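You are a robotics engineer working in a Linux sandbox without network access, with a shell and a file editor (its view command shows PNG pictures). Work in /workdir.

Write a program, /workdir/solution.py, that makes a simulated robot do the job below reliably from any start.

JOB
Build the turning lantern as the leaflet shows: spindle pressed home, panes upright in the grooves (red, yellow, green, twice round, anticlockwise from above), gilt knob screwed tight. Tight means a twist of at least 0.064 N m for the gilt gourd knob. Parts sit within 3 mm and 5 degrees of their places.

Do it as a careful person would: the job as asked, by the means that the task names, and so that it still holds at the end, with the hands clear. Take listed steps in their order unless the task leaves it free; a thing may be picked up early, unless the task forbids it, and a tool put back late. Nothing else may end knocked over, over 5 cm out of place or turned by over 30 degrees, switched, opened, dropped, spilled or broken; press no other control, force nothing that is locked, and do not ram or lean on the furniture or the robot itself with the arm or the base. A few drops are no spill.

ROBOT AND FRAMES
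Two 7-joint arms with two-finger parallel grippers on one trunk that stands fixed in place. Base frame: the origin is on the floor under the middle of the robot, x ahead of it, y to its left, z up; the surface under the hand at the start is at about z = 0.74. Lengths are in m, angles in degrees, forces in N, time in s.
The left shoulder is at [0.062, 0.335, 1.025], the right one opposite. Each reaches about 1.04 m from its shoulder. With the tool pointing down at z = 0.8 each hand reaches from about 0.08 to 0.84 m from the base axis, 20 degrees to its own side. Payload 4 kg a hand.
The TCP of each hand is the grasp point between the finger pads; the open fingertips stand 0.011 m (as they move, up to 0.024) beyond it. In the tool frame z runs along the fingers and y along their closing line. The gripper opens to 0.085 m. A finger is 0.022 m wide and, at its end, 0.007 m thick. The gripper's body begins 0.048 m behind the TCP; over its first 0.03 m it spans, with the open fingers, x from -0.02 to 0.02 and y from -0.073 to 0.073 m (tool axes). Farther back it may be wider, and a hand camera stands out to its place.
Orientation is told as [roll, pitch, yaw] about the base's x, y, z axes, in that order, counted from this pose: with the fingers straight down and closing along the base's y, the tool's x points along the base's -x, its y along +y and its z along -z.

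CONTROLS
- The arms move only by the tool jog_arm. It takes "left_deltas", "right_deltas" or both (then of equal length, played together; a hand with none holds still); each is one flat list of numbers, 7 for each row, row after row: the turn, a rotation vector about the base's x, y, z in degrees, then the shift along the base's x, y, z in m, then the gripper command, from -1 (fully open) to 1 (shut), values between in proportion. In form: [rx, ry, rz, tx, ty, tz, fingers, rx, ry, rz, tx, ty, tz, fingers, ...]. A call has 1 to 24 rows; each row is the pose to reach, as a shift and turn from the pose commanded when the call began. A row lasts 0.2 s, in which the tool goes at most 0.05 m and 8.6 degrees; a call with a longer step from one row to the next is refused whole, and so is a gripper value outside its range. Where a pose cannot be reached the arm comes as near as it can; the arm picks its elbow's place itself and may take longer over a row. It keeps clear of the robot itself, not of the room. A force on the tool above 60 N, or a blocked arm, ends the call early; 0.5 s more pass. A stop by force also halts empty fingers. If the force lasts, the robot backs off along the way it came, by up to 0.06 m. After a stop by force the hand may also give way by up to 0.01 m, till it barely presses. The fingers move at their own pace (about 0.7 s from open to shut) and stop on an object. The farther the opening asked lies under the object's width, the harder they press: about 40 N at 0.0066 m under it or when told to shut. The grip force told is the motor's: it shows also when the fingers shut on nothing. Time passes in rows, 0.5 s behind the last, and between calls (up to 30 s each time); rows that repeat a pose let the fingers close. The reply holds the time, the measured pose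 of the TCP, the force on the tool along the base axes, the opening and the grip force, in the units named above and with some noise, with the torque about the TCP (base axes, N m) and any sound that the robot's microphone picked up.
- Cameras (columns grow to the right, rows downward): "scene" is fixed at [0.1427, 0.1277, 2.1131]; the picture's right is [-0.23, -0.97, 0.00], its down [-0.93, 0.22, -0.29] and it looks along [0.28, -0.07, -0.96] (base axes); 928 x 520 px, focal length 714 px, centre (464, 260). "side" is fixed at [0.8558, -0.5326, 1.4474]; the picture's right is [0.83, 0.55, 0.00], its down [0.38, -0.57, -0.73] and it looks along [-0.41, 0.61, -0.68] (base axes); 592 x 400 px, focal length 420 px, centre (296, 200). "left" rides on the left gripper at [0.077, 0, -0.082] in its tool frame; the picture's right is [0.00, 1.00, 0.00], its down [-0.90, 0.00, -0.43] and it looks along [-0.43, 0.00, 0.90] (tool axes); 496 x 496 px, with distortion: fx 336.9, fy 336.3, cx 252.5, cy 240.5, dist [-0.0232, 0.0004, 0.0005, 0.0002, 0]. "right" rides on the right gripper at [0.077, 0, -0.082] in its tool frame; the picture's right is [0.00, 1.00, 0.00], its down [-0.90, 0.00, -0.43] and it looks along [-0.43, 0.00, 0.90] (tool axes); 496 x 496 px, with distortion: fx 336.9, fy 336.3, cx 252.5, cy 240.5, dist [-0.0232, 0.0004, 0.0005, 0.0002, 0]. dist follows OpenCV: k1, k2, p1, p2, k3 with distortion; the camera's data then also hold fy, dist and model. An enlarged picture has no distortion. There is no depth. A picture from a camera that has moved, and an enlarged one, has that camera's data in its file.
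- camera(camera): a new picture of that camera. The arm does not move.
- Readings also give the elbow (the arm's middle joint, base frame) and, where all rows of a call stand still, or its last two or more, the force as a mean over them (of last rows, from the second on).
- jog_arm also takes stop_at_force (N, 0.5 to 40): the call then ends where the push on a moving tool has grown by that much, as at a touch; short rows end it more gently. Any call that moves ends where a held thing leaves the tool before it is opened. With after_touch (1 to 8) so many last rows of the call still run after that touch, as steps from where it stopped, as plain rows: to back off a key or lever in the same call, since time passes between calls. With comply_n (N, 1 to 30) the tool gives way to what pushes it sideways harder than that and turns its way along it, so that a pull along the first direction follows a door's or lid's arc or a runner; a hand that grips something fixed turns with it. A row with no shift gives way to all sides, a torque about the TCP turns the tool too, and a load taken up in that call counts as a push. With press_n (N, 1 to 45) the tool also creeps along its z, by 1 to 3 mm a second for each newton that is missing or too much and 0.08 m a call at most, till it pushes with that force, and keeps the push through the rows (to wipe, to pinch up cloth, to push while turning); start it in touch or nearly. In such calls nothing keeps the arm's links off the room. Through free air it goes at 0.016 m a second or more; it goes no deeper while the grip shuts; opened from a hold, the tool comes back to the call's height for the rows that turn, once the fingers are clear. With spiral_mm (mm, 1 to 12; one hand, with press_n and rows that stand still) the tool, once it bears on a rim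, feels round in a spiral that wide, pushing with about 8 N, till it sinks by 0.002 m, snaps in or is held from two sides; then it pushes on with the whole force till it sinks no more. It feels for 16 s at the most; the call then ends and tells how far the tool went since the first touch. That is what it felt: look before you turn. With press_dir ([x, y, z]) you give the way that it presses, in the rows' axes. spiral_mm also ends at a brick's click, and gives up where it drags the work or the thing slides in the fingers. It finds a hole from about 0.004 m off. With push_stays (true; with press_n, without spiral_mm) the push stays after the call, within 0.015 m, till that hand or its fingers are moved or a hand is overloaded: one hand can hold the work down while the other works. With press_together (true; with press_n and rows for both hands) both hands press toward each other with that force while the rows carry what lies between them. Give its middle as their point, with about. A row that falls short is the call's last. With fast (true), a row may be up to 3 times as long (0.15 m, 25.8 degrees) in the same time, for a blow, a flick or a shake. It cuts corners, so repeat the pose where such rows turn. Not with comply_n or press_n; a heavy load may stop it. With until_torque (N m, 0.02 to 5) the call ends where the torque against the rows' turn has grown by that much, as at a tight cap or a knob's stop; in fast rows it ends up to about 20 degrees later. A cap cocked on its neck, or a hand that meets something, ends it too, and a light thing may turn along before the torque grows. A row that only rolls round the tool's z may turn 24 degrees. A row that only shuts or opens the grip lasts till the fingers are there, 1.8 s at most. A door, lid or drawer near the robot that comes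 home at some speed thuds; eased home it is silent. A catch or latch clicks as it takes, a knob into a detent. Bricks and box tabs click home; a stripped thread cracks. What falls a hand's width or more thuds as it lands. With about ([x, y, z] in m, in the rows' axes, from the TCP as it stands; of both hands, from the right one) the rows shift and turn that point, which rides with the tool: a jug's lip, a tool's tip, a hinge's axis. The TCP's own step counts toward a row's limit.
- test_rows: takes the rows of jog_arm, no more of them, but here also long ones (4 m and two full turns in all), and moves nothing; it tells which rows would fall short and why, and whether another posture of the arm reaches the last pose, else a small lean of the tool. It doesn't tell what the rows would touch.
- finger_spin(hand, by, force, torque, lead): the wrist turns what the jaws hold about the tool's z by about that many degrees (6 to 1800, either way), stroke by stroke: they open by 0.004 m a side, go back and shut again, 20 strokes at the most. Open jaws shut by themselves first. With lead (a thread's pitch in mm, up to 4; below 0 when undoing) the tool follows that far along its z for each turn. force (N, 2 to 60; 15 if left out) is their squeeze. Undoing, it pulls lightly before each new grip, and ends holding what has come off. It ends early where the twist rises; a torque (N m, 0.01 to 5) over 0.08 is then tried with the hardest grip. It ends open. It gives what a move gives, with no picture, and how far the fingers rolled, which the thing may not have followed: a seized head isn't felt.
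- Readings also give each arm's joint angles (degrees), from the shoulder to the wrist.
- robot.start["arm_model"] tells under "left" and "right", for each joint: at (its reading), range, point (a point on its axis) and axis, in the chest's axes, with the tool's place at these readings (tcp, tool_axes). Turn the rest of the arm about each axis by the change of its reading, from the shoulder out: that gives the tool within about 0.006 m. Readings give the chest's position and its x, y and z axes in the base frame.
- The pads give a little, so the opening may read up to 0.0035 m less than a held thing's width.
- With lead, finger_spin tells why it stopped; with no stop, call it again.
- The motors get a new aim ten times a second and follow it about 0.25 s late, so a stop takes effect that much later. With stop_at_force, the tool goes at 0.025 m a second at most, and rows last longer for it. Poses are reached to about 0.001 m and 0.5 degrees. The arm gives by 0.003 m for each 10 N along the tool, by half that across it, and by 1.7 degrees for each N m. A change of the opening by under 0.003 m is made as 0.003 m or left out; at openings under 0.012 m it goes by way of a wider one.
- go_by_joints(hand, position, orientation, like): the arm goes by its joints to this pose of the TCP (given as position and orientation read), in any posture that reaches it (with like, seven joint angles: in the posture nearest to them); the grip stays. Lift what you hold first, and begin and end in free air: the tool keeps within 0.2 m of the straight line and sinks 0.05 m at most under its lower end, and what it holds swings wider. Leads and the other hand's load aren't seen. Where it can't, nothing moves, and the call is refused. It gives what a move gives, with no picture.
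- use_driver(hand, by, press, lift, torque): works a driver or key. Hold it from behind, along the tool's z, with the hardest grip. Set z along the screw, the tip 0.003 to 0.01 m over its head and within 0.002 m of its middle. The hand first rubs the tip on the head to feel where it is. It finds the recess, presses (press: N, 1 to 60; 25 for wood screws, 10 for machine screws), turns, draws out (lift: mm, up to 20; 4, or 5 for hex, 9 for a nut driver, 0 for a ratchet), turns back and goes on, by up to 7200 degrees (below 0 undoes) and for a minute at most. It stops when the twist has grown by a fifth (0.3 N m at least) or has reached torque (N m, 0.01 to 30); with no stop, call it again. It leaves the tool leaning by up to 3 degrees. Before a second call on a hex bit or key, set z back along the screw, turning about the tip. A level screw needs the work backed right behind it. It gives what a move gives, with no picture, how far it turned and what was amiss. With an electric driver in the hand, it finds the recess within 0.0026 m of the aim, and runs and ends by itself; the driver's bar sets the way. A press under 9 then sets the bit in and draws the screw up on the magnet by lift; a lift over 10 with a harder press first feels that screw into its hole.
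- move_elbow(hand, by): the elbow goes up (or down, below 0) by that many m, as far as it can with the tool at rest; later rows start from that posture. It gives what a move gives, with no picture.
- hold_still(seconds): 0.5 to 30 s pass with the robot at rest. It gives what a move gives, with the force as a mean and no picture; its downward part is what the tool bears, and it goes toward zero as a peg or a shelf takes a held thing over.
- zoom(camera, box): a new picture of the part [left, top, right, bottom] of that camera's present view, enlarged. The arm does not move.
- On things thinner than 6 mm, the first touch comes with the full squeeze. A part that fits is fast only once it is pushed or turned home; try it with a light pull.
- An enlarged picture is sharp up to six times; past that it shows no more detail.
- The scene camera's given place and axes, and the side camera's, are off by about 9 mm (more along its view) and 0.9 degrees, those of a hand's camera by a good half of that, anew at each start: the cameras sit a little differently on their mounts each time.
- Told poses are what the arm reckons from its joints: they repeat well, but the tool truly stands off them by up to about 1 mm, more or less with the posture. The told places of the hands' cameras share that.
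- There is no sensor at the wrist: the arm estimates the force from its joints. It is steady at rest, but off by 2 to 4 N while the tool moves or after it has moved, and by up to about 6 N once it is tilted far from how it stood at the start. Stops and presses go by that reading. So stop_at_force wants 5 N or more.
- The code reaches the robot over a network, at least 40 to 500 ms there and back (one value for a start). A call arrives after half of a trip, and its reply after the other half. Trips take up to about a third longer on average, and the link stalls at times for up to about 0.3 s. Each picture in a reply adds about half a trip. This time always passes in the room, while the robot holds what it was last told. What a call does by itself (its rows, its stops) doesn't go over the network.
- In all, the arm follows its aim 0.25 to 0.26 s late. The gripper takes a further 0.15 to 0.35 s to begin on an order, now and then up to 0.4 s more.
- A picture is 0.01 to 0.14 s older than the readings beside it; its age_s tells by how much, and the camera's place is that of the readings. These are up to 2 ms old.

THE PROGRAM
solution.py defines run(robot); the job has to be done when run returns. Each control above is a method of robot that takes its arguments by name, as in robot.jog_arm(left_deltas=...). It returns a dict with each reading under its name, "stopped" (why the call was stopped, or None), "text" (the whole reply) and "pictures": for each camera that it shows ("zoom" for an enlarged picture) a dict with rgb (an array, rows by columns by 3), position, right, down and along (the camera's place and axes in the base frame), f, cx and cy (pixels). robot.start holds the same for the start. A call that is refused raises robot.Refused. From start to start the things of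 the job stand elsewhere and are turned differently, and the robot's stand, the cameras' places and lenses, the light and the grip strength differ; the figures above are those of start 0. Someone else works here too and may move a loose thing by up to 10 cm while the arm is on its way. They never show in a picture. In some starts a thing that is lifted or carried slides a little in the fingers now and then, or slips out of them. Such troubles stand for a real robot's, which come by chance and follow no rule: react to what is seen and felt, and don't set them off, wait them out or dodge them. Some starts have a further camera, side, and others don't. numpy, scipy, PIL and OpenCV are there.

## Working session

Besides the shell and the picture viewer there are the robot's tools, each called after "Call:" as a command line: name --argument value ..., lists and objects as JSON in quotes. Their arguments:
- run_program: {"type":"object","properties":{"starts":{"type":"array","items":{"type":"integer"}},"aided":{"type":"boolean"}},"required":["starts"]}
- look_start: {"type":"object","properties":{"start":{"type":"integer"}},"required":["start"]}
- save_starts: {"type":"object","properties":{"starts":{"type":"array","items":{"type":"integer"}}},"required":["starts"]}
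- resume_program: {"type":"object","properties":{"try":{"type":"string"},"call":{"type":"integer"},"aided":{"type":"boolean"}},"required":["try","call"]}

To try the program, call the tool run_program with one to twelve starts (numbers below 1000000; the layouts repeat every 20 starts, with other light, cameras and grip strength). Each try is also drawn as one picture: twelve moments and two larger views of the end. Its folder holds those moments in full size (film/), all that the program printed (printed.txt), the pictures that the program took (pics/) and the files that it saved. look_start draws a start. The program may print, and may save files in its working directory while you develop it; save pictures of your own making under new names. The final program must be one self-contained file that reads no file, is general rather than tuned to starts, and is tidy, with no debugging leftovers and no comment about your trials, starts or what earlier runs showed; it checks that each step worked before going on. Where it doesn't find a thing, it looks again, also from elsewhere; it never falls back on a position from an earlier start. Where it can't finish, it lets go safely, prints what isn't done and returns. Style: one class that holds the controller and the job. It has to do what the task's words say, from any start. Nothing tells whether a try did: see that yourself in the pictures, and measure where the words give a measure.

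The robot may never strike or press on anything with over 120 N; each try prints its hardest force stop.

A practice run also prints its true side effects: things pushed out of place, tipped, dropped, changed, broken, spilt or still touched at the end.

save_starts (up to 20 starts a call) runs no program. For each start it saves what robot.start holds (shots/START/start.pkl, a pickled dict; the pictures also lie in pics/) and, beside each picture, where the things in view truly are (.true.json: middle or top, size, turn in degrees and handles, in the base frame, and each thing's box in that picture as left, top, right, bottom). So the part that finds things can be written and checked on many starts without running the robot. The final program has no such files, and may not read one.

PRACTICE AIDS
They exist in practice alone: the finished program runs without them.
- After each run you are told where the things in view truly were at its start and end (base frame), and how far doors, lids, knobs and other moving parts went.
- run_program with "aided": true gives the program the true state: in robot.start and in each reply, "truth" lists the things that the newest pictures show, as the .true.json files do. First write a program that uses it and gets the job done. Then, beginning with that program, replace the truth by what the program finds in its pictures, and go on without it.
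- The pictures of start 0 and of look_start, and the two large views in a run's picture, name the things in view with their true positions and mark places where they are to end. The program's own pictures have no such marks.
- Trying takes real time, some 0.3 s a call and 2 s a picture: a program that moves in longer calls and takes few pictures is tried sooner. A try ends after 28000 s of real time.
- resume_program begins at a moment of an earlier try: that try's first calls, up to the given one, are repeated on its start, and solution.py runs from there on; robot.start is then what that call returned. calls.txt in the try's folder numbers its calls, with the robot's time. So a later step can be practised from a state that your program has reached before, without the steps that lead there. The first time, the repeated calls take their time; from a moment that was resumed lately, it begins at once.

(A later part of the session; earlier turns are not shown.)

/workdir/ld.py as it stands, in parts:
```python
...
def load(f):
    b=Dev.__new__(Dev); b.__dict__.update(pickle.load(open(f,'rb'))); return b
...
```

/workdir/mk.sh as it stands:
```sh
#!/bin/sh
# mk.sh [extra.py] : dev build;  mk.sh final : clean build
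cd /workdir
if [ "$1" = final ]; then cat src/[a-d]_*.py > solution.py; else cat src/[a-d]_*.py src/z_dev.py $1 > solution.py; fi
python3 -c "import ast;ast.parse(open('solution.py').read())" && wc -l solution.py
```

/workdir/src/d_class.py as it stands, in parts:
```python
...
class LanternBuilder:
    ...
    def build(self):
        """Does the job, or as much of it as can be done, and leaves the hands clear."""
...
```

Call:
run_program --starts '[64,65,66,67,68,69,70,71,72,73,74,75]'

```text
start 64: the program ran to its end; ended at 469 s after 191 calls; force stops 0; side effects: none; picture: runs/037_start64/film.png
truly, at the start (base frame, m): lantern base middle [0.504, 0.05, 0.758], turned 124.0 degrees; battery tea light middle [0.273, -0.008, 0.757], turned -91.0 degrees; battery tea light middle [0.33, 0.108, 0.757], turned -104.0 degrees; battery tea light middle [0.328, 0.023, 0.757], turned 101.0 degrees; paper carp wheel middle [0.375, -0.148, 0.768], turned -90.0 degrees; grooved lantern post middle [0.562, 0.401, 0.818], turned -104.0 degrees; grooved lantern post middle [0.549, 0.347, 0.818], turned -104.0 degrees; grooved lantern post middle [0.536, 0.294, 0.818], turned -104.0 degrees; grooved lantern post middle [0.621, 0.386, 0.818], turned -104.0 degrees; grooved lantern post middle [0.607, 0.333, 0.818], turned -104.0 degrees; grooved lantern post middle [0.594, 0.279, 0.818], turned -104.0 degrees; red lantern pane middle [0.473, -0.192, 0.798], turned -76.0 degrees; yellow lantern pane middle [0.496, -0.285, 0.798], turned -76.0 degrees; green lantern pane middle [0.526, -0.179, 0.798], turned -76.0 degrees; red lantern pane middle [0.55, -0.272, 0.798], turned -76.0 degrees; yellow lantern pane middle [0.58, -0.166, 0.798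], turned -76.0 degrees
truly, at the end (base frame, m): lantern base middle [0.504, 0.05, 0.758], turned 124.0 degrees; battery tea light middle [0.273, -0.008, 0.757], turned -91.0 degrees; battery tea light middle [0.33, 0.108, 0.757], turned -104.0 degrees; battery tea light middle [0.328, 0.023, 0.757], turned 101.0 degrees; paper carp wheel middle [0.375, -0.148, 0.768], turned -90.0 degrees; grooved lantern post middle [0.562, 0.401, 0.818], turned -104.0 degrees; grooved lantern post middle [0.549, 0.347, 0.818], turned -104.0 degrees; grooved lantern post middle [0.536, 0.294, 0.818], turned -104.0 degrees; grooved lantern post middle [0.621, 0.386, 0.818], turned -104.0 degrees; grooved lantern post middle [0.607, 0.333, 0.818], turned -104.0 degrees; grooved lantern post middle [0.594, 0.279, 0.818], turned -104.0 degrees; red lantern pane middle [0.473, -0.192, 0.798], turned -76.0 degrees; yellow lantern pane middle [0.496, -0.285, 0.798], turned -76.0 degrees; green lantern pane middle [0.526, -0.179, 0.798], turned -76.0 degrees; red lantern pane middle [0.55, -0.272, 0.798], turned -76.0 degrees; yellow lantern pane middle [0.58, -0.166, 0.798], turned -76.0 degrees
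Stopped, as the left camera could not be calibrated. Not done: tea light, spindle, wheel, post, pane, roof, knob, screwing the knob tight.

start 65: the program ran to its end; ended at 979 s after 404 calls; force stops 0; side effects: none; picture: runs/037_start65/film.png
truly, at the start (base frame, m): lantern base middle [0.654, -0.034, 0.758], turned 24.0 degrees; battery tea light middle [0.47, 0.04, 0.757], turned -124.0 degrees; battery tea light middle [0.44, -0.269, 0.757], turned 108.0 degrees; battery tea light middle [0.559, -0.347, 0.757], turned -15.0 degrees; paper carp wheel middle [0.432, -0.173, 0.768], turned 38.0 degrees; grooved lantern post middle [0.647, 0.311, 0.818], turned -74.0 degrees; grooved lantern post middle [0.662, 0.258, 0.818], turned -74.0 degrees; grooved lantern post middle [0.678, 0.205, 0.818], turned -74.0 degrees; grooved lantern post middle [0.705, 0.327, 0.818], turned -74.0 degrees; grooved lantern post middle [0.72, 0.274, 0.818], turned -74.0 degrees; grooved lantern post middle [0.735, 0.222, 0.818], turned -74.0 degrees; red lantern pane middle [0.624, -0.274, 0.798], turned -78.0 degrees; yellow lantern pane middle [0.644, -0.368, 0.798], turned -78.0 degrees; green lantern pane middle [0.678, -0.263, 0.798], turned -78.0 degrees; red lantern pane middle [0.698, -0.357, 0.798], turned -78.0 degrees; yellow lantern pane middle [0.732, -0.252, 0.798], turned -78.0 degrees
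truly, at the end (base frame, m): lantern base middle [0.548, -0.024, 0.758], turned 23.0 degrees; battery tea light middle [0.53, -0.047, 0.772], turned -113.0 degrees; battery tea light middle [0.579, -0.027, 0.772], turned -167.0 degrees; battery tea light middle [0.536, 0.003, 0.772], turned 35.0 degrees; paper carp wheel middle [0.548, -0.024, 0.829], turned 16.0 degrees; grooved lantern post middle [0.54, -0.096, 0.828], turned -97.0 degrees; grooved lantern post middle [0.49, 0.02, 0.828], turned 143.0 degrees; grooved lantern post middle [0.481, -0.053, 0.828], turned -157.0 degrees; grooved lantern post middle [0.557, 0.049, 0.828], turned 83.0 degrees; grooved lantern post middle [0.615, 0.005, 0.828], turned 23.0 degrees; grooved lantern post middle [0.607, -0.067, 0.828], turned -37.0 degrees; red lantern pane middle [0.483, -0.016, 0.83], turned -97.0 degrees; yellow lantern pane middle [0.509, -0.076, 0.83], turned -37.0 degrees; green lantern pane middle [0.522, 0.036, 0.83], turned 23.0 degrees; red lantern pane middle [0.613, -0.031, 0.83], turned -97.0 degrees; yellow lantern pane middle [0.587, 0.028, 0.83], turned -37.0 degrees

start 66: the program ran to its end; ended at 992 s after 410 calls; force stops 0; side effects: none; picture: runs/037_start66/film.png
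truly, at the start (base frame, m): lantern base middle [0.521, 0.063, 0.758], turned -178.0 degrees; battery tea light middle [0.327, 0.112, 0.757], turned -88.0 degrees; battery tea light middle [0.473, -0.094, 0.757], turned -135.0 degrees; battery tea light middle [0.252, 0.115, 0.757], turned 41.0 degrees; paper carp wheel middle [0.313, -0.002, 0.768], turned -178.0 degrees; grooved lantern post middle [0.523, 0.333, 0.818], turned -80.0 degrees; grooved lantern post middle [0.532, 0.278, 0.818], turned -80.0 degrees; grooved lantern post middle [0.541, 0.224, 0.818], turned -80.0 degrees; grooved lantern post middle [0.582, 0.343, 0.818], turned -80.0 degrees; grooved lantern post middle [0.591, 0.288, 0.818], turned -80.0 degrees; grooved lantern post middle [0.601, 0.234, 0.818], turned -80.0 degrees; red lantern pane middle [0.345, -0.203, 0.798], turned -110.0 degrees; yellow lantern pane middle [0.312, -0.293, 0.798], turned -110.0 degrees; green lantern pane middle [0.397, -0.222, 0.798], turned -110.0 degrees; red lantern pane middle [0.363, -0.312, 0.798], turned -110.0 degrees; yellow lantern pane middle [0.448, -0.241, 0.798], turned -110.0 degrees
truly, at the end (base frame, m): lantern base middle [0.509, 0.041, 0.758], turned -178.0 degrees; battery tea light middle [0.51, 0.012, 0.772], turned -44.0 degrees; battery tea light middle [0.535, 0.057, 0.772], turned -44.0 degrees; battery tea light middle [0.483, 0.056, 0.772], turned 24.0 degrees; paper carp wheel middle [0.509, 0.042, 0.829], turned -176.0 degrees; grooved lantern post middle [0.436, 0.039, 0.828], turned -178.0 degrees; grooved lantern post middle [0.547, -0.021, 0.828], turned -58.0 degrees; grooved lantern post middle [0.474, -0.023, 0.829], turned -118.0 degrees; grooved lantern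 post middle [0.543, 0.105, 0.828], turned 62.0 degrees; grooved lantern post middle [0.47, 0.103, 0.829], turned 122.0 degrees; grooved lantern post middle [0.582, 0.043, 0.829], turned 2.0 degrees; red lantern pane middle [0.511, -0.024, 0.83], turned 2.0 degrees; yellow lantern pane middle [0.451, 0.072, 0.83], turned 62.0 degrees; green lantern pane middle [0.454, 0.006, 0.83], turned -58.0 degrees; red lantern pane middle [0.507, 0.106, 0.83], turned -179.0 degrees; yellow lantern pane middle [0.566, 0.01, 0.83], turned 62.0 degrees

start 67: the program ran to its end; ended at 1119 s after 394 calls; force stops 0; side effects: none; picture: runs/037_start67/film.png
truly, at the start (base frame, m): lantern base middle [0.466, -0.018, 0.758], turned -86.0 degrees; battery tea light middle [0.33, -0.08, 0.757], turned -45.0 degrees; battery tea light middle [0.587, -0.169, 0.757], turned -70.0 degrees; battery tea light middle [0.267, -0.048, 0.757], turned -4.0 degrees; paper carp wheel middle [0.297, -0.253, 0.768], turned 60.0 degrees; grooved lantern post middle [0.496, 0.3, 0.818], turned -78.0 degrees; grooved lantern post middle [0.508, 0.246, 0.818], turned -78.0 degrees; grooved lantern post middle [0.52, 0.193, 0.818], turned -78.0 degrees; grooved lantern post middle [0.555, 0.313, 0.818], turned -78.0 degrees; grooved lantern post middle [0.567, 0.259, 0.818], turned -78.0 degrees; grooved lantern post middle [0.578, 0.205, 0.818], turned -78.0 degrees; red lantern pane middle [0.416, -0.276, 0.798], turned -96.0 degrees; yellow lantern pane middle [0.406, -0.372, 0.798], turned -96.0 degrees; green lantern pane middle [0.471, -0.282, 0.798], turned -96.0 degrees; red lantern pane middle [0.461, -0.378, 0.798], turned -96.0 degrees; yellow lantern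 pane middle [0.525, -0.288, 0.798], turned -96.0 degrees
truly, at the end (base frame, m): lantern base middle [0.467, -0.017, 0.758], turned -89.0 degrees; battery tea light middle [0.451, 0.008, 0.772], turned -58.0 degrees; battery tea light middle [0.497, -0.016, 0.772], turned 22.0 degrees; battery tea light middle [0.453, -0.043, 0.772], turned 43.0 degrees; paper carp wheel middle [0.467, -0.017, 0.829], turned 76.0 degrees; grooved lantern post middle [0.53, -0.052, 0.828], turned -29.0 degrees; grooved lantern post middle [0.404, -0.055, 0.828], turned -149.0 degrees; grooved lantern post middle [0.468, -0.09, 0.828], turned -89.0 degrees; grooved lantern post middle [0.529, 0.021, 0.828], turned 31.0 degrees; grooved lantern post middle [0.465, 0.056, 0.828], turned 91.0 degrees; grooved lantern post middle [0.403, 0.019, 0.828], turned 151.0 degrees; red lantern pane middle [0.435, -0.074, 0.83], turned -29.0 degrees; yellow lantern pane middle [0.433, 0.039, 0.83], turned 31.0 degrees; green lantern pane middle [0.532, -0.016, 0.83], turned -90.0 degrees; red lantern pane middle [0.498, 0.04, 0.83], turned -29.0 degrees; yellow lantern pane middle [0.501, -0.073, 0.83], turned 31.0 degrees

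start 68: the program ran to its end; ended at 177 s after 88 calls; force stops 0; side effects: none; picture: runs/037_start68/film.png
truly, at the start (base frame, m): lantern base middle [0.516, -0.05, 0.758], turned 164.0 degrees; battery tea light middle [0.275, 0.097, 0.757], turned -48.0 degrees; battery tea light middle [0.492, 0.161, 0.757], turned 7.0 degrees; battery tea light middle [0.371, 0.157, 0.757], turned -54.0 degrees; paper carp wheel middle [0.288, -0.16, 0.768], turned 103.0 degrees; grooved lantern post middle [0.518, 0.376, 0.818], turned -96.0 degrees; grooved lantern post middle [0.513, 0.321, 0.818], turned -96.0 degrees; grooved lantern post middle [0.508, 0.267, 0.818], turned -96.0 degrees; grooved lantern post middle [0.578, 0.37, 0.818], turned -96.0 degrees; grooved lantern post middle [0.573, 0.316, 0.818], turned -96.0 degrees; grooved lantern post middle [0.567, 0.261, 0.818], turned -96.0 degrees; red lantern pane middle [0.386, -0.226, 0.798], turned -96.0 degrees; yellow lantern pane middle [0.375, -0.322, 0.798], turned -96.0 degrees; green lantern pane middle [0.44, -0.232, 0.798], turned -96.0 degrees; red lantern pane middle [0.43, -0.328, 0.798], turned -96.0 degrees; yellow lantern pane middle [0.495, -0.238, 0.798], turned -96.0 degrees
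truly, at the end (base frame, m): lantern base middle [0.516, -0.05, 0.758], turned 164.0 degrees; battery tea light middle [0.508, -0.079, 0.772], turned -5.0 degrees; battery tea light middle [0.492, 0.161, 0.757], turned 7.0 degrees; battery tea light middle [0.371, 0.157, 0.757], turned -54.0 degrees; paper carp wheel middle [0.288, -0.16, 0.768], turned 103.0 degrees; grooved lantern post middle [0.518, 0.376, 0.818], turned -96.0 degrees; grooved lantern post middle [0.513, 0.321, 0.818], turned -96.0 degrees; grooved lantern post middle [0.508, 0.267, 0.818], turned -96.0 degrees; grooved lantern post middle [0.578, 0.37, 0.818], turned -96.0 degrees; grooved lantern post middle [0.573, 0.316, 0.818], turned -96.0 degrees; grooved lantern post middle [0.567, 0.261, 0.818], turned -96.0 degrees; red lantern pane middle [0.386, -0.226, 0.798], turned -96.0 degrees; yellow lantern pane middle [0.375, -0.322, 0.798], turned -96.0 degrees; green lantern pane middle [0.44, -0.232, 0.798], turned -96.0 degrees; red lantern pane middle [0.43, -0.328, 0.798], turned -96.0 degrees; yellow lantern pane middle [0.495, -0.238, 0.798], turned -96.0 degrees
Stopped, as the tea light cannot be reached. Not done: tea light, spindle, wheel, post, pane, roof, knob, screwing the knob tight.

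start 69: the program ran to its end; ended at 985 s after 403 calls; force stops 0; side effects: none; picture: runs/037_start69/film.png
truly, at the start (base frame, m): lantern base middle [0.62, -0.009, 0.758], turned 18.0 degrees; battery tea light middle [0.415, -0.085, 0.757], turned -83.0 degrees; battery tea light middle [0.443, 0.019, 0.757], turned 123.0 degrees; battery tea light middle [0.435, -0.321, 0.757], turned 119.0 degrees; paper carp wheel middle [0.394, -0.189, 0.768], turned 149.0 degrees; grooved lantern post middle [0.616, 0.292, 0.818], turned -81.0 degrees; grooved lantern post middle [0.625, 0.237, 0.818], turned -81.0 degrees; grooved lantern post middle [0.633, 0.183, 0.818], turned -81.0 degrees; grooved lantern post middle [0.676, 0.301, 0.818], turned -81.0 degrees; grooved lantern post middle [0.684, 0.247, 0.818], turned -81.0 degrees; grooved lantern post middle [0.693, 0.192, 0.818], turned -81.0 degrees; red lantern pane middle [0.525, -0.228, 0.798], turned -99.0 degrees; yellow lantern pane middle [0.51, -0.323, 0.798], turned -99.0 degrees; green lantern pane middle [0.579, -0.237, 0.798], turned -99.0 degrees; red lantern pane middle [0.564, -0.332, 0.798], turned -99.0 degrees; yellow lantern pane middle [0.633, -0.245, 0.798], turned -99.0 degrees
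truly, at the end (base frame, m): lantern base middle [0.55, -0.014, 0.758], turned 19.0 degrees; battery tea light middle [0.54, 0.014, 0.772], turned -111.0 degrees; battery tea light middle [0.531, -0.035, 0.772], turned 144.0 degrees; battery tea light middle [0.58, -0.019, 0.772], turned -25.0 degrees; paper carp wheel middle [0.55, -0.014, 0.829], turned 168.0 degrees; grooved lantern post middle [0.495, 0.034, 0.828], turned 139.0 degrees; grooved lantern post middle [0.536, -0.085, 0.829], turned -101.0 degrees; grooved lantern post middle [0.481, -0.037, 0.828], turned -161.0 degrees; grooved lantern post middle [0.564, 0.058, 0.829], turned 79.0 degrees; grooved lantern post middle [0.619, 0.01, 0.828], turned 19.0 degrees; grooved lantern post middle [0.605, -0.062, 0.828], turned -41.0 degrees; red lantern pane middle [0.614, -0.027, 0.83], turned -101.0 degrees; yellow lantern pane middle [0.508, -0.063, 0.83], turned -41.0 degrees; green lantern pane middle [0.529, 0.048, 0.83], turned 19.0 degrees; red lantern pane middle [0.486, -0.002, 0.83], turned -101.0 degrees; yellow lantern pane middle [0.594, 0.035, 0.83], turned -42.0 degrees

start 70: the program ran to its end; ended at 1005 s after 415 calls; force stops 0; side effects: none; picture: runs/037_start70/film.png
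truly, at the start (base frame, m): lantern base middle [0.639, 0.065, 0.758], turned 146.0 degrees; battery tea light middle [0.458, -0.016, 0.757], turned -84.0 degrees; battery tea light middle [0.449, 0.089, 0.757], turned -5.0 degrees; battery tea light middle [0.383, 0.191, 0.757], turned -105.0 degrees; paper carp wheel middle [0.476, -0.188, 0.768], turned -38.0 degrees; grooved lantern post middle [0.649, 0.403, 0.818], turned -88.0 degrees; grooved lantern post middle [0.651, 0.348, 0.818], turned -88.0 degrees; grooved lantern post middle [0.653, 0.293, 0.818], turned -88.0 degrees; grooved lantern post middle [0.709, 0.405, 0.818], turned -88.0 degrees; grooved lantern post middle [0.711, 0.35, 0.818], turned -88.0 degrees; grooved lantern post middle [0.713, 0.295, 0.818], turned -88.0 degrees; red lantern pane middle [0.596, -0.187, 0.798], turned -94.0 degrees; yellow lantern pane middle [0.589, -0.282, 0.798], turned -94.0 degrees; green lantern pane middle [0.65, -0.19, 0.798], turned -94.0 degrees; red lantern pane middle [0.644, -0.286, 0.798], turned -94.0 degrees; yellow lantern pane middle [0.705, -0.194, 0.798], turned -94.0 degrees
truly, at the end (base frame, m): lantern base middle [0.517, 0.032, 0.758], turned 145.0 degrees; battery tea light middle [0.505, 0.059, 0.772], turned 167.0 degrees; battery tea light middle [0.501, 0.008, 0.772], turned 11.0 degrees; battery tea light middle [0.548, 0.03, 0.772], turned -62.0 degrees; paper carp wheel middle [0.518, 0.033, 0.829], turned -12.0 degrees; grooved lantern post middle [0.457, 0.074, 0.828], turned 145.0 degrees; grooved lantern post middle [0.451, 0.001, 0.828], turned -155.0 degrees; grooved lantern post middle [0.511, -0.04, 0.828], turned -95.0 degrees; grooved lantern post middle [0.523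, 0.105, 0.828], turned 85.0 degrees; grooved lantern post middle [0.583, 0.063, 0.828], turned 25.0 degrees; grooved lantern post middle [0.577, -0.009, 0.828], turned -35.0 degrees; red lantern pane middle [0.582, 0.027, 0.83], turned -95.0 degrees; yellow lantern pane middle [0.48, -0.021, 0.83], turned -36.0 degrees; green lantern pane middle [0.49, 0.091, 0.83], turned 25.0 degrees; red lantern pane middle [0.453, 0.038, 0.83], turned -95.0 degrees; yellow lantern pane middle [0.555, 0.085, 0.83], turned -35.0 degrees

start 71: the program ran to its end; ended at 275 s after 180 calls; force stops 0; side effects: none; picture: runs/037_start71/film.png
truly, at the start (base frame, m): lantern base middle [0.585, 0.092, 0.758], turned 90.0 degrees; battery tea light middle [0.382, 0.142, 0.757], turned 106.0 degrees; battery tea light middle [0.371, 0.206, 0.757], turned 173.0 degrees; battery tea light middle [0.442, 0.017, 0.757], turned 18.0 degrees; paper carp wheel middle [0.379, -0.1, 0.768], turned -88.0 degrees; grooved lantern post middle [0.548, 0.452, 0.818], turned -95.0 degrees; grooved lantern post middle [0.543, 0.397, 0.818], turned -95.0 degrees; grooved lantern post middle [0.539, 0.342, 0.818], turned -95.0 degrees; grooved lantern post middle [0.608, 0.447, 0.818], turned -95.0 degrees; grooved lantern post middle [0.603, 0.392, 0.818], turned -95.0 degrees; grooved lantern post middle [0.599, 0.337, 0.818], turned -95.0 degrees; red lantern pane middle [0.475, -0.135, 0.798], turned -93.0 degrees; yellow lantern pane middle [0.47, -0.231, 0.798], turned -93.0 degrees; green lantern pane middle [0.53, -0.138, 0.798], turned -93.0 degrees; red lantern pane middle [0.525, -0.234, 0.798], turned -93.0 degrees; yellow lantern pane middle [0.585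, -0.141, 0.798], turned -93.0 degrees
truly, at the end (base frame, m): lantern base middle [0.586, 0.094, 0.758], turned 90.0 degrees; battery tea light middle [0.382, 0.142, 0.757], turned 106.0 degrees; battery tea light middle [0.601, 0.121, 0.772], turned 176.0 degrees; battery tea light middle [0.442, 0.017, 0.757], turned 18.0 degrees; paper carp wheel middle [0.379, -0.1, 0.768], turned -88.0 degrees; grooved lantern post middle [0.548, 0.452, 0.818], turned -95.0 degrees; grooved lantern post middle [0.543, 0.397, 0.818], turned -95.0 degrees; grooved lantern post middle [0.539, 0.342, 0.818], turned -95.0 degrees; grooved lantern post middle [0.608, 0.447, 0.818], turned -95.0 degrees; grooved lantern post middle [0.603, 0.392, 0.818], turned -95.0 degrees; grooved lantern post middle [0.599, 0.337, 0.818], turned -95.0 degrees; red lantern pane middle [0.475, -0.135, 0.798], turned -93.0 degrees; yellow lantern pane middle [0.47, -0.231, 0.798], turned -93.0 degrees; green lantern pane middle [0.53, -0.138, 0.798], turned -93.0 degrees; red lantern pane middle [0.525, -0.234, 0.798], turned -93.0 degrees; yellow lantern pane middle [0.585, -0.141, 0.798], turned -93.0 degrees
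Stopped, as the tea light does not sit in its seat. Not done: tea light, spindle, wheel, post, pane, roof, knob, screwing the knob tight.

start 72: the program ran to its end; ended at 400 s after 261 calls; force stops 0; side effects: none; picture: runs/037_start72/film.png
truly, at the start (base frame, m): lantern base middle [0.496, -0.063, 0.758], turned 90.0 degrees; battery tea light middle [0.238, -0.291, 0.757], turned -74.0 degrees; battery tea light middle [0.251, -0.095, 0.757], turned 1.0 degrees; battery tea light middle [0.266, -0.407, 0.757], turned 86.0 degrees; paper carp wheel middle [0.374, -0.246, 0.768], turned 134.0 degrees; grooved lantern post middle [0.551, 0.25, 0.818], turned -90.0 degrees; grooved lantern post middle [0.551, 0.195, 0.818], turned -90.0 degrees; grooved lantern post middle [0.551, 0.14, 0.818], turned -90.0 degrees; grooved lantern post middle [0.611, 0.25, 0.818], turned -90.0 degrees; grooved lantern post middle [0.611, 0.195, 0.818], turned -90.0 degrees; grooved lantern post middle [0.611, 0.14, 0.818], turned -90.0 degrees; red lantern pane middle [0.48, -0.311, 0.798], turned -94.0 degrees; yellow lantern pane middle [0.473, -0.406, 0.798], turned -94.0 degrees; green lantern pane middle [0.535, -0.315, 0.798], turned -94.0 degrees; red lantern pane middle [0.528, -0.411, 0.798], turned -94.0 degrees; yellow lantern pane middle [0.59, -0.319, 0.798], turned -94.0 degrees
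truly, at the end (base frame, m): lantern base middle [0.498, -0.063, 0.758], turned 90.0 degrees; battery tea light middle [0.238, -0.291, 0.757], turned -74.0 degrees; battery tea light middle [0.513, -0.037, 0.772], turned 69.0 degrees; battery tea light middle [0.467, -0.063, 0.772], turned -171.0 degrees; paper carp wheel middle [0.374, -0.246, 0.768], turned 134.0 degrees; grooved lantern post middle [0.551, 0.25, 0.818], turned -90.0 degrees; grooved lantern post middle [0.551, 0.195, 0.818], turned -90.0 degrees; grooved lantern post middle [0.551, 0.14, 0.818], turned -90.0 degrees; grooved lantern post middle [0.611, 0.25, 0.818], turned -90.0 degrees; grooved lantern post middle [0.611, 0.195, 0.818], turned -90.0 degrees; grooved lantern post middle [0.611, 0.14, 0.818], turned -90.0 degrees; red lantern pane middle [0.48, -0.311, 0.798], turned -94.0 degrees; yellow lantern pane middle [0.473, -0.406, 0.798], turned -94.0 degrees; green lantern pane middle [0.535, -0.315, 0.798], turned -94.0 degrees; red lantern pane middle [0.528, -0.411, 0.798], turned -94.0 degrees; yellow lantern pane middle [0.59, -0.319, 0.798], turned -94.0 degrees
Stopped, as the tea light does not sit in its seat. Not done: tea light, spindle, wheel, post, pane, roof, knob, screwing the knob tight.

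start 73: the program ran to its end; ended at 1057 s after 420 calls; force stops 0; side effects: none; picture: runs/037_start73/film.png
truly, at the start (base frame, m): lantern base middle [0.622, 0.133, 0.758], turned -21.0 degrees; battery tea light middle [0.406, 0.16, 0.757], turned -38.0 degrees; battery tea light middle [0.414, -0.012, 0.757], turned -102.0 degrees; battery tea light middle [0.355, -0.023, 0.757], turned 1.0 degrees; paper carp wheel middle [0.412, -0.122, 0.768], turned -97.0 degrees; grooved lantern post middle [0.632, 0.447, 0.818], turned -95.0 degrees; grooved lantern post middle [0.627, 0.392, 0.818], turned -95.0 degrees; grooved lantern post middle [0.623, 0.337, 0.818], turned -95.0 degrees; grooved lantern post middle [0.691, 0.442, 0.818], turned -95.0 degrees; grooved lantern post middle [0.687, 0.387, 0.818], turned -95.0 degrees; grooved lantern post middle [0.683, 0.332, 0.818], turned -95.0 degrees; red lantern pane middle [0.539, -0.139, 0.798], turned -92.0 degrees; yellow lantern pane middle [0.536, -0.235, 0.798], turned -92.0 degrees; green lantern pane middle [0.594, -0.141, 0.798], turned -92.0 degrees; red lantern pane middle [0.591, -0.237, 0.798], turned -92.0 degrees; yellow lantern pane middle [0.649, -0.143, 0.798], turned -92.0 degrees
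truly, at the end (base frame, m): lantern base middle [0.489, 0.063, 0.758], turned -25.0 degrees; battery tea light middle [0.502, 0.09, 0.772], turned -46.0 degrees; battery tea light middle [0.506, 0.039, 0.772], turned -158.0 degrees; battery tea light middle [0.46, 0.06, 0.772], turned -44.0 degrees; paper carp wheel middle [0.488, 0.062, 0.829], turned -93.0 degrees; grooved lantern post middle [0.423, 0.094, 0.828], turned 154.0 degrees; grooved lantern post middle [0.495, -0.01, 0.828], turned -86.0 degrees; grooved lantern post middle [0.429, 0.021, 0.828], turned -146.0 degrees; grooved lantern post middle [0.549, 0.104, 0.828], turned 34.0 degrees; grooved lantern post middle [0.483, 0.136, 0.828], turned 94.0 degrees; grooved lantern post middle [0.555, 0.031, 0.828], turned -26.0 degrees; red lantern pane middle [0.452, 0.116, 0.83], turned 34.0 degrees; yellow lantern pane middle [0.424, 0.058, 0.83], turned -86.0 degrees; green lantern pane middle [0.461, 0.004, 0.83], turned -26.0 degrees; red lantern pane middle [0.525, 0.009, 0.83], turned 34.0 degrees; yellow lantern pane middle [0.554, 0.067, 0.83], turned -86.0 degrees

start 74: the program ran to its end; ended at 1004 s after 410 calls; force stops 0; side effects: none; picture: runs/037_start74/film.png
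truly, at the start (base frame, m): lantern base middle [0.603, 0.15, 0.758], turned 149.0 degrees; battery tea light middle [0.394, 0.103, 0.757], turned 93.0 degrees; battery tea light middle [0.421, 0.17, 0.757], turned -161.0 degrees; battery tea light middle [0.605, -0.015, 0.757], turned -69.0 degrees; paper carp wheel middle [0.465, -0.109, 0.768], turned -11.0 degrees; grooved lantern post middle [0.625, 0.446, 0.818], turned -73.0 degrees; grooved lantern post middle [0.641, 0.393, 0.818], turned -73.0 degrees; grooved lantern post middle [0.657, 0.34, 0.818], turned -73.0 degrees; grooved lantern post middle [0.682, 0.463, 0.818], turned -73.0 degrees; grooved lantern post middle [0.698, 0.41, 0.818], turned -73.0 degrees; grooved lantern post middle [0.714, 0.358, 0.818], turned -73.0 degrees; red lantern pane middle [0.602, -0.103, 0.798], turned -111.0 degrees; yellow lantern pane middle [0.568, -0.193, 0.798], turned -111.0 degrees; green lantern pane middle [0.653, -0.123, 0.798], turned -111.0 degrees; red lantern pane middle [0.619, -0.212, 0.798], turned -111.0 degrees; yellow lantern pane middle [0.705, -0.142, 0.798], turned -111.0 degrees
truly, at the end (base frame, m): lantern base middle [0.487, 0.065, 0.758], turned 147.0 degrees; battery tea light middle [0.474, 0.092, 0.772], turned 136.0 degrees; battery tea light middle [0.518, 0.064, 0.772], turned 86.0 degrees; battery tea light middle [0.472, 0.041, 0.772], turned -76.0 degrees; paper carp wheel middle [0.487, 0.066, 0.829], turned 1.0 degrees; grooved lantern post middle [0.549, 0.026, 0.829], turned -33.0 degrees; grooved lantern post middle [0.422, 0.032, 0.829], turned -153.0 degrees; grooved lantern post middle [0.484, -0.007, 0.828], turned -93.0 degrees; grooved lantern post middle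 [0.491, 0.138, 0.829], turned 87.0 degrees; grooved lantern post middle [0.552, 0.099, 0.828], turned 27.0 degrees; grooved lantern post middle [0.426, 0.105, 0.829], turned 147.0 degrees; red lantern pane middle [0.452, 0.01, 0.83], turned -33.0 degrees; yellow lantern pane middle [0.517, 0.007, 0.83], turned 27.0 degrees; green lantern pane middle [0.422, 0.068, 0.83], turned -94.0 degrees; red lantern pane middle [0.523, 0.12, 0.83], turned -33.0 degrees; yellow lantern pane middle [0.457, 0.123, 0.83], turned -153.0 degrees

start 75: the program ran to its end; ended at 1101 s after 404 calls; force stops 0; side effects: none; picture: runs/037_start75/film.png
truly, at the start (base frame, m): lantern base middle [0.458, -0.044, 0.758], turned -177.0 degrees; battery tea light middle [0.404, -0.217, 0.757], turned 12.0 degrees; battery tea light middle [0.523, -0.181, 0.757], turned -37.0 degrees; battery tea light middle [0.309, -0.096, 0.757], turned -15.0 degrees; paper carp wheel middle [0.296, -0.206, 0.768], turned -23.0 degrees; grooved lantern post middle [0.52, 0.305, 0.818], turned -69.0 degrees; grooved lantern post middle [0.54, 0.253, 0.818], turned -69.0 degrees; grooved lantern post middle [0.559, 0.202, 0.818], turned -69.0 degrees; grooved lantern post middle [0.577, 0.326, 0.818], turned -69.0 degrees; grooved lantern post middle [0.596, 0.274, 0.818], turned -69.0 degrees; grooved lantern post middle [0.615, 0.223, 0.818], turned -69.0 degrees; red lantern pane middle [0.482, -0.288, 0.798], turned -83.0 degrees; yellow lantern pane middle [0.494, -0.383, 0.798], turned -83.0 degrees; green lantern pane middle [0.537, -0.281, 0.798], turned -83.0 degrees; red lantern pane middle [0.549, -0.376, 0.798], turned -83.0 degrees; yellow lantern pane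 middle [0.591, -0.274, 0.798], turned -83.0 degrees
truly, at the end (base frame, m): lantern base middle [0.459, -0.042, 0.758], turned -178.0 degrees; battery tea light middle [0.461, -0.072, 0.772], turned -1.0 degrees; battery tea light middle [0.485, -0.026, 0.772], turned -65.0 degrees; battery tea light middle [0.433, -0.028, 0.772], turned -58.0 degrees; paper carp wheel middle [0.459, -0.042, 0.829], turned -21.0 degrees; grooved lantern post middle [0.386, -0.045, 0.828], turned -178.0 degrees; grooved lantern post middle [0.498, -0.104, 0.828], turned -58.0 degrees; grooved lantern post middle [0.425, -0.106, 0.829], turned -118.0 degrees; grooved lantern post middle [0.493, 0.023, 0.829], turned 62.0 degrees; grooved lantern post middle [0.421, 0.02, 0.828], turned 122.0 degrees; grooved lantern post middle [0.532, -0.039, 0.829], turned 2.0 degrees; red lantern pane middle [0.462, -0.107, 0.83], turned 1.0 degrees; yellow lantern pane middle [0.402, -0.011, 0.83], turned 61.0 degrees; green lantern pane middle [0.404, -0.076, 0.83], turned -59.0 degrees; red lantern pane middle [0.457, 0.023, 0.83], turned 2.0 degrees; yellow lantern pane middle [0.516, -0.073, 0.83], turned 61.0 degrees
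```

```bash
cd /workdir && cat mont.py; ls runs/037_start64/pics | head -40; ls runs/037_start68/pics | wc -l; ls runs/037_start71/pics | wc -l; ls runs/037_start72/pics | wc -l; cat ld.py
```

```text
import sys, cv2, numpy as np
def mont(files, cols, out, scale=1.0):
    ims=[cv2.imread(f) if isinstance(f,str) else f for f in files]
    ims=[cv2.resize(i,None,fx=scale,fy=scale,interpolation=cv2.INTER_AREA if scale<1 else cv2.INTER_CUBIC) for i in ims]
    h=max(i.shape[0] for i in ims); w=max(i.shape[1] for i in ims)
    rows=(len(ims)+cols-1)//cols
    M=np.zeros((rows*h,cols*w,3),np.uint8)
    for k,i in enumerate(ims):
        M[k//cols*h:k//cols*h+i.shape[0],k%cols*w:k%cols*w+i.shape[1]]=i
    cv2.imwrite(out,M)
if __name__=='__main__':
    mont(sys.argv[4:],int(sys.argv[2]),sys.argv[1],float(sys.argv[3]))
000_left.json
000_left.png
000_right.json
000_right.png
000_scene.json
000_scene.png
000_side.json
000_side.png
005_scene.json
005_scene.png
006_zoom.json
006_zoom.png
007_zoom.json
007_zoom.png
010_zoom.json
010_zoom.png
012_zoom.json
012_zoom.png
015_zoom.json
015_zoom.png
018_zoom.json
018_zoom.png
020_zoom.json
020_zoom.png
024_zoom.json
024_zoom.png
027_zoom.json
027_zoom.png
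029_zoom.json
029_zoom.png
032_zoom.json
032_zoom.png
034_zoom.json
034_zoom.png
040_scene.json
040_scene.png
041_zoom.json
041_zoom.png
042_zoom.json
042_zoom.png
90
132
174
import pickle,sys,importlib.util,numpy as np
spec=importlib.util.spec_from_file_location('solution','/workdir/solution.py'); S=importlib.util.module_from_spec(spec); sys.modules['solution']=S; spec.loader.exec_module(S)
globals().update({k:v for k,v in S.__dict__.items() if not k.startswith('__')})
def load(f):
    b=Dev.__new__(Dev); b.__dict__.update(pickle.load(open(f,'rb'))); return b
np.set_printoptions(precision=3,suppress=True,linewidth=170)
import json,glob,cv2
def pv(run,name,arm,opening=0.04):
    d=glob.glob(f'runs/{run}*')[0]; j=json.load(open(f'{d}/pics/{name}_zoom.json'))
    fr=pose(j['position']); fr[:3,:3]=Rotation.from_matrix(np.transpose([j[k] for k in('right','down','along')])).as_matrix()
    hand=fr@inv(CAMERA)
    v=Record(rgb=cv2.imread(f'{d}/pics/{name}_zoom.png')[...,::-1].copy(),frame=hand@arm.mount,f=j['f'],hand=hand,cache={},centre=np.array([j['cx'],j['cy']]),covers=[(fingers(opening),hand)])
    v.tint=table_tint(v,arm.tint); return v
def fitrec(d,n):
    """the saved inputs of fit n of run folder d"""
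    r=pickle.load(open(f'{d}/fit{n:03d}.pkl','rb'))
    for v in r.views:
        v.rgb=picsum(d)[v.rgb]; v.rgb=cv2.imread(v.rgb)[...,::-1].copy(); v.cache={}; v.covers=[(fingers(v.opening),v.hand)]
    r.others=[(SHAPES[k],p) for k,p in r.others]
    return r
_ps={}
def picsum(d):
    if d not in _ps: _ps[d]={int(cv2.imread(f).sum(dtype=np.int64)):f for f in glob.glob(f'{d}/pics/*zoom.png')}
    return _ps[d]
def tune(make,p,steps,cases,rounds=3):
    """coordinate search over model parameters; cases: (views,guess,spread,axes,others)"""
    def score(p):
        sh=make(p); return np.mean([refine(v,sh,g,np.array(s,float)*(MM,MM,MM,1,1,1),g if a is None else a,o,np.zeros(6)).support for v,g,s,a,o in cases])
    best=score(p); print('start',round(best,3))
    for r in range(rounds):
        for k in steps:
            for d in (1,-1,2,-2):
                q=dict(p); q[k]=round(p[k]+d*steps[k]/2**r,3); sc=score(q)
                if sc>best+1e-3: best,p=sc,q
        print(round(best,3),p)
    return p
def views_of(f):
    V=pickle.load(open(f,'rb'))
    for v in V: v.cache={}; v.covers=[(fingers(v.opening),v.hand)]
    return V
def rectify(v,frame,k=4):
    x,z=np.meshgrid(np.arange(-36,36,1/k),np.arange(112,-4,-1/k))
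    return sampled(v,v.rgb,apply(frame,np.dstack([x,0*x,z])*MM))[...,::-1]
```

```bash
cd /workdir && P=runs/037_start64/pics; python3 mont.py /tmp/m.png 4 0.6 $P/006_zoom.png $P/007_zoom.png $P/010_zoom.png $P/012_zoom.png $P/015_zoom.png $P/018_zoom.png $P/020_zoom.png $P/024_zoom.png; python3 -c "
import json
for n in ('000_left','000_right','006_zoom','007_zoom','010_zoom'): print(n,json.load(open('$P/'+n+'.json')))"; python3 - <<'E'
import json,glob
for d in sorted(glob.glob('/workdir/runs/037_*')+glob.glob('/workdir/runs/035_*')):
    o=[]
    for a in ('left','right'):
        j=json.load(open(f'{d}/pics/000_{a}.json')); o.append((round(j['f'],1),round(j['cx'],1),round(j['cy'],1),[round(x,3) for x in j.get('dist',[])[:2]]))
    print(d[-11:],o)
E
```

```text
000_left {'position': [0.4334, 0.1829, 1.1287], 'right': [-0.001, 1.0, 0.0029], 'down': [0.9029, -0.0004, 0.4299], 'along': [0.4299, 0.003, -0.9029], 'f': 336.9, 'cx': 252.5, 'cy': 240.5, 'fy': 336.3, 'dist': [-0.0232, 0.0004, 0.0005, 0.0002, 0], 'model': 'radial', 'age_s': 0.022}
000_right {'position': [0.4265, -0.294, 1.1038], 'right': [0.0007, 1.0, 0.0026], 'down': [0.9024, -0.0018, 0.4309], 'along': [0.4309, 0.0021, -0.9024], 'f': 336.9, 'cx': 252.5, 'cy': 240.5, 'fy': 336.3, 'dist': [-0.0232, 0.0004, 0.0005, 0.0002, 0], 'model': 'radial', 'age_s': 0.037}
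006_zoom {'position': [0.4595, 0.4768, 1.1824], 'right': [1.0, -0.0008, -0.0007], 'down': [-0.0004, -0.9036, 0.4283], 'along': [-0.001, -0.4283, -0.9036], 'f': 327.2, 'cx': 252.7, 'cy': 240.6, 'age_s': 0.048}
007_zoom {'position': [0.4608, -0.4768, 1.181], 'right': [-1.0, -0.0031, 0.0057], 'down': [-0.0003, 0.902, 0.4319], 'along': [-0.0066, 0.4319, -0.9019], 'f': 327.2, 'cx': 252.7, 'cy': 240.6, 'age_s': 0.048}
010_zoom {'position': [0.542, 0.1273, 1.012], 'right': [0.9761, -0.2171, -0.0013], 'down': [-0.1957, -0.8825, 0.4278], 'along': [-0.0939, -0.4172, -0.9039], 'f': 483.7, 'cx': 315.5, 'cy': 354.2, 'age_s': 0.047}
035_start51 [(336.9, 252.5, 240.5, [-0.023, 0.0]), (336.9, 252.5, 240.5, [-0.023, 0.0])]
035_start53 [(336.9, 252.5, 240.5, [-0.023, 0.0]), (336.9, 252.5, 240.5, [-0.023, 0.0])]
035_start54 [(336.9, 252.5, 240.5, [-0.023, 0.0]), (336.9, 252.5, 240.5, [-0.023, 0.0])]
035_start55 [(336.9, 252.5, 240.5, [-0.023, 0.0]), (336.9, 252.5, 240.5, [-0.023, 0.0])]
035_start56 [(336.9, 252.5, 240.5, [-0.023, 0.0]), (336.9, 252.5, 240.5, [-0.023, 0.0])]
035_start57 [(336.9, 252.5, 240.5, [-0.023, 0.0]), (336.9, 252.5, 240.5, [-0.023, 0.0])]
035_start58 [(336.9, 252.5, 240.5, [-0.023, 0.0]), (336.9, 252.5, 240.5, [-0.023, 0.0])]
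035_start59 [(336.9, 252.5, 240.5, [-0.023, 0.0]), (336.9, 252.5, 240.5, [-0.023, 0.0])]
035_start60 [(336.9, 252.5, 240.5, [-0.023, 0.0]), (336.9, 252.5, 240.5, [-0.023, 0.0])]
035_start61 [(336.9, 252.5, 240.5, [-0.023, 0.0]), (336.9, 252.5, 240.5, [-0.023, 0.0])]
035_start62 [(336.9, 252.5, 240.5, [-0.023, 0.0]), (336.9, 252.5, 240.5, [-0.023, 0.0])]
035_start63 [(336.9, 252.5, 240.5, [-0.023, 0.0]), (336.9, 252.5, 240.5, [-0.023, 0.0])]
037_start64 [(336.9, 252.5, 240.5, [-0.023, 0.0]), (336.9, 252.5, 240.5, [-0.023, 0.0])]
037_start65 [(336.9, 252.5, 240.5, [-0.023, 0.0]), (336.9, 252.5, 240.5, [-0.023, 0.0])]
037_start66 [(336.9, 252.5, 240.5, [-0.023, 0.0]), (336.9, 252.5, 240.5, [-0.023, 0.0])]
037_start67 [(336.9, 252.5, 240.5, [-0.023, 0.0]), (336.9, 252.5, 240.5, [-0.023, 0.0])]
037_start68 [(336.9, 252.5, 240.5, [-0.023, 0.0]), (336.9, 252.5, 240.5, [-0.023, 0.0])]
037_start69 [(336.9, 252.5, 240.5, [-0.023, 0.0]), (336.9, 252.5, 240.5, [-0.023, 0.0])]
037_start70 [(336.9, 252.5, 240.5, [-0.023, 0.0]), (336.9, 252.5, 240.5, [-0.023, 0.0])]
037_start71 [(336.9, 252.5, 240.5, [-0.023, 0.0]), (336.9, 252.5, 240.5, [-0.023, 0.0])]
037_start72 [(336.9, 252.5, 240.5, [-0.023, 0.0]), (336.9, 252.5, 240.5, [-0.023, 0.0])]
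037_start73 [(336.9, 252.5, 240.5, [-0.023, 0.0]), (336.9, 252.5, 240.5, [-0.023, 0.0])]
037_start74 [(336.9, 252.5, 240.5, [-0.023, 0.0]), (336.9, 252.5, 240.5, [-0.023, 0.0])]
037_start75 [(336.9, 252.5, 240.5, [-0.023, 0.0]), (336.9, 252.5, 240.5, [-0.023, 0.0])]
```

View /tmp/m.png

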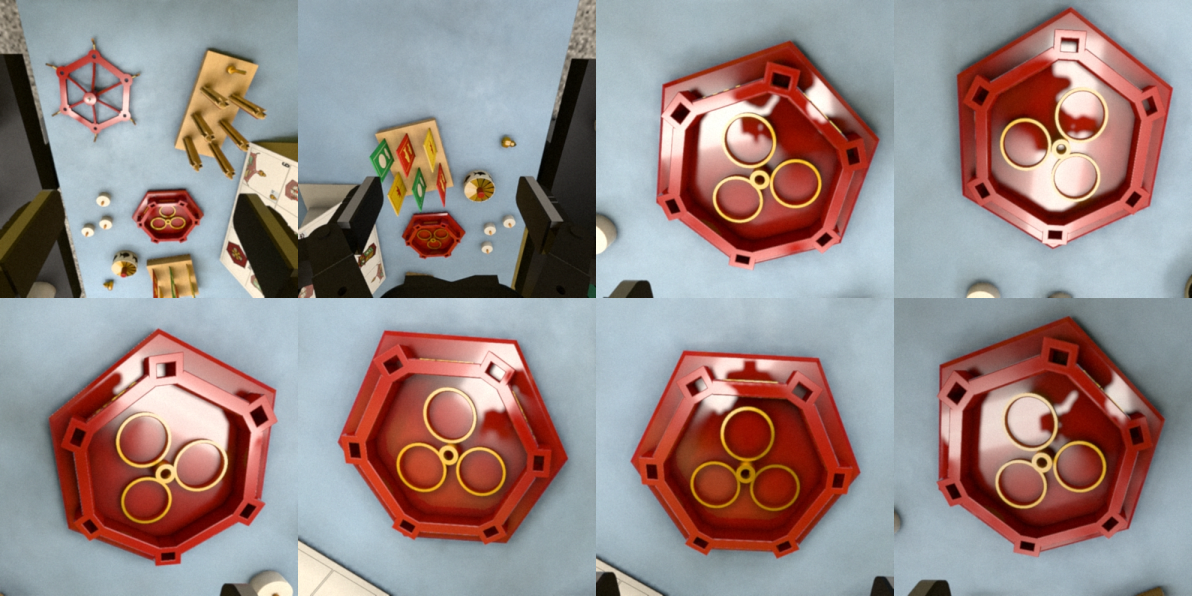

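```bash
cd /workdir && cat > x_lim.py <<'E'
def DEV_MAIN(b):
    b.limit=75; b.build()
E
./mk.sh x_lim.py; diff <(cat /tmp/src_035/[a-d]_*.py) <(cat src/[a-d]_*.py) | head -150
```

```text
2159 solution.py
13d12
< from scipy.ndimage import map_coordinates
221d219
<     "marks": model([], RING_TOPS + BUSH_TOP + MOUTHS, WALLS + [BUSH]),
437c435
<             return Record(pose=place, support=0.0, step=step, shown=0)
---
>             return Record(pose=place, support=0.0, step=step)
454c452
<     return Record(pose=axes @ twist(step) @ local, support=support * min(shown / 120, 1), step=step, shown=shown)
---
>     return Record(pose=axes @ twist(step) @ local, support=support * min(shown / 120, 1), step=step)
857a856,866
> def way_to(arm, target):
>     """A pose's coordinates, turned the way round that winds the wrist up least, and its least bend on that way."""
>     start, goal = coordinates(arm.local), coordinates(target)
>     ways = []
>     for turns in (0, -1, 1):
>         end = np.append(goal[:5], goal[5] + 360 * (round((start[5] - goal[5]) / 360) + turns))
>         _, bends, rolls = posture(arm, frames_of(in_steps([start, end], 0.05, 10)))
>         ways.append((abs(np.unwrap(np.append(-arm.side * arm.joints[6], rolls), period=360)[-1]), end, bends.min()))
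>     return min(ways, key=lambda way: way[0])[1:]
> 
> 
969c978
< TROUBLES = (RuntimeError, ValueError)
---
> TROUBLES = (RuntimeError, ValueError, TypeError, IndexError)
1008a1018
>         """Notes the arms' readings."""
1016a1027
>         """Works one of the robot's controls; gives its reply."""
1052a1064
>         """Notes that a hand has lost its part, and ends the step."""
1102,1108c1114
<         start, goal = coordinates(arm.local), coordinates(target)
< 
<         def last_roll(yaw):
<             rolls = posture(arm, frames_of(in_steps([start, np.append(goal[:5], yaw)], 0.05, 10)))[2]
<             return abs(np.unwrap(np.append(-arm.side * arm.joints[6], rolls), period=360)[-1])
< 
<         goal[5] = min(goal[5] + 360 * (round((start[5] - goal[5]) / 360) + np.array([0, -1, 1])), key=last_roll)
---
>         start, goal = coordinates(arm.local), way_to(arm, target)[0]
1233c1239,1240
<         sightings = [(score - 0.25 * sum(apart(frame, place) < 0.025 for thing in self.all(kind) for place in thing.wrong),
---
>         vain = [(thing.kind, place) for thing in self.things for place in thing.wrong]
>         sightings = [(score - 0.25 * sum(name == kind and apart(frame, place) < 0.025 for name, place in vain),
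1389c1396
<         """Looks from four sides for a part that has fallen near a place, and may lie anyhow; tells whether it is there."""
---
>         """Looks from four sides for a part that may lie anyhow near a place; tells whether it is there."""
1534c1541,1543
<         self.set_at(arm, places[scores.argmax()], None)
---
>         best = np.argsort(-scores)[:80]
>         bends = np.array([way_to(arm, place @ inv(part.local))[1] for place in places[best]])
>         self.set_at(arm, places[best[np.argmax(scores[best] - 3 * ramp(bends, 22, 5))]], None)
1601a1611,1613
>     def base_in_reach(self):
>         return self.overreach(where(self.base)[:3, 3]) < 0.008
> 
1605,1606c1617
<         start = self.site[:3, 3] + 0.01 * UP
<         if self.overreach(start) < 0.008:
---
>         if self.base_in_reach():
1607a1619
>         start = self.site[:3, 3] + 0.01 * UP
1684a1697,1698
>                 stages = [(shift(*share * way + 0.005 * flat * UP) @ hands, [part] * (flat or share > 0))
>                           for share in (0, 0.5, 1)]
1686,1688c1700,1701
<                     scores = 3 * hands[:, 2, 2] + np.min([
<                         self.rate(arm, shift(*share * way + 0.005 * flat * UP) @ hands, opening, but=[part] * (flat or share > 0))
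<                         for share in (0, 0.5, 1)], axis=0)
---
>                     scores = 3 * hands[:, 2, 2] + np.min([self.rate(arm, frames, opening, but)
>                                                           for frames, but in stages], axis=0)
1710c1723,1724
<             for arm, hands in ((giver, frames), (taker, frames @ relative), (taker, frames @ relative @ shift(0, 0, STAND_OFF))):
---
>             taking = frames @ relative
>             for arm, hands in ((giver, frames), (taker, taking), (taker, taking @ shift(0, 0, STAND_OFF))):
1716c1730,1731
<         apt = (giver.side * frames[:, 1, 2] > 0.3) & (taker.side * (frames @ relative)[:, 1, 2] > 0.3) & (frames[:, 2, 2] > 0)
---
>         apt = ((giver.side * frames[:, 1, 2] > 0.3) & (taker.side * (frames @ relative)[:, 1, 2] > 0.3)
>                & (frames[:, 2, 2] > 0))
1738a1754
>         """Measures a part that is being handed over, with this arm's camera."""
1767c1783,1784
<                 choices.append((score + self.best_seat(arm, part, hand)[0] + 2 * arm.side * where(part)[1, 3], arm, plan))
---
>                 score += self.best_seat(arm, part, hand)[0] + 2 * arm.side * where(part)[1, 3]
>                 choices.append((score, arm, plan))
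1796c1813,1814
<                 seen = self.measure([close, wide], post, (0.3, 0.3, 0, 1.5, 1.5, 1.5), axes=where(post) @ shift(0, 0, 0.01))
---
>                 tenon = where(post) @ shift(0, 0, 0.01)
>                 seen = self.measure([close, wide], post, (0.3, 0.3, 0, 1.5, 1.5, 1.5), axes=tenon)
1852a1871
>         """Lowers a part into its seat; tells whether it got there."""
1856a1876
>         """Sets the spindle in its bush and presses it home; tells whether it went in."""
1923c1943,1944
<             found = self.measure([self.look_at(arm, part, margin=0.01 + 2 * height)], part, spread, raised(seat, height))
---
>             view = self.look_at(arm, part, margin=0.01 + 2 * height)
>             found = self.measure([view], part, spread, raised(seat, height))
1942c1963
<         self.base.local = None
---
>         self.base.local, self.base.exact = None, False
1986c2007
<             if arm.held is not None and not (keep and arm.held.usual and self.overreach(where(self.base)[:3, 3]) < 0.008):
---
>             if arm.held is not None and not (keep and arm.held.usual and self.base_in_reach()):
```

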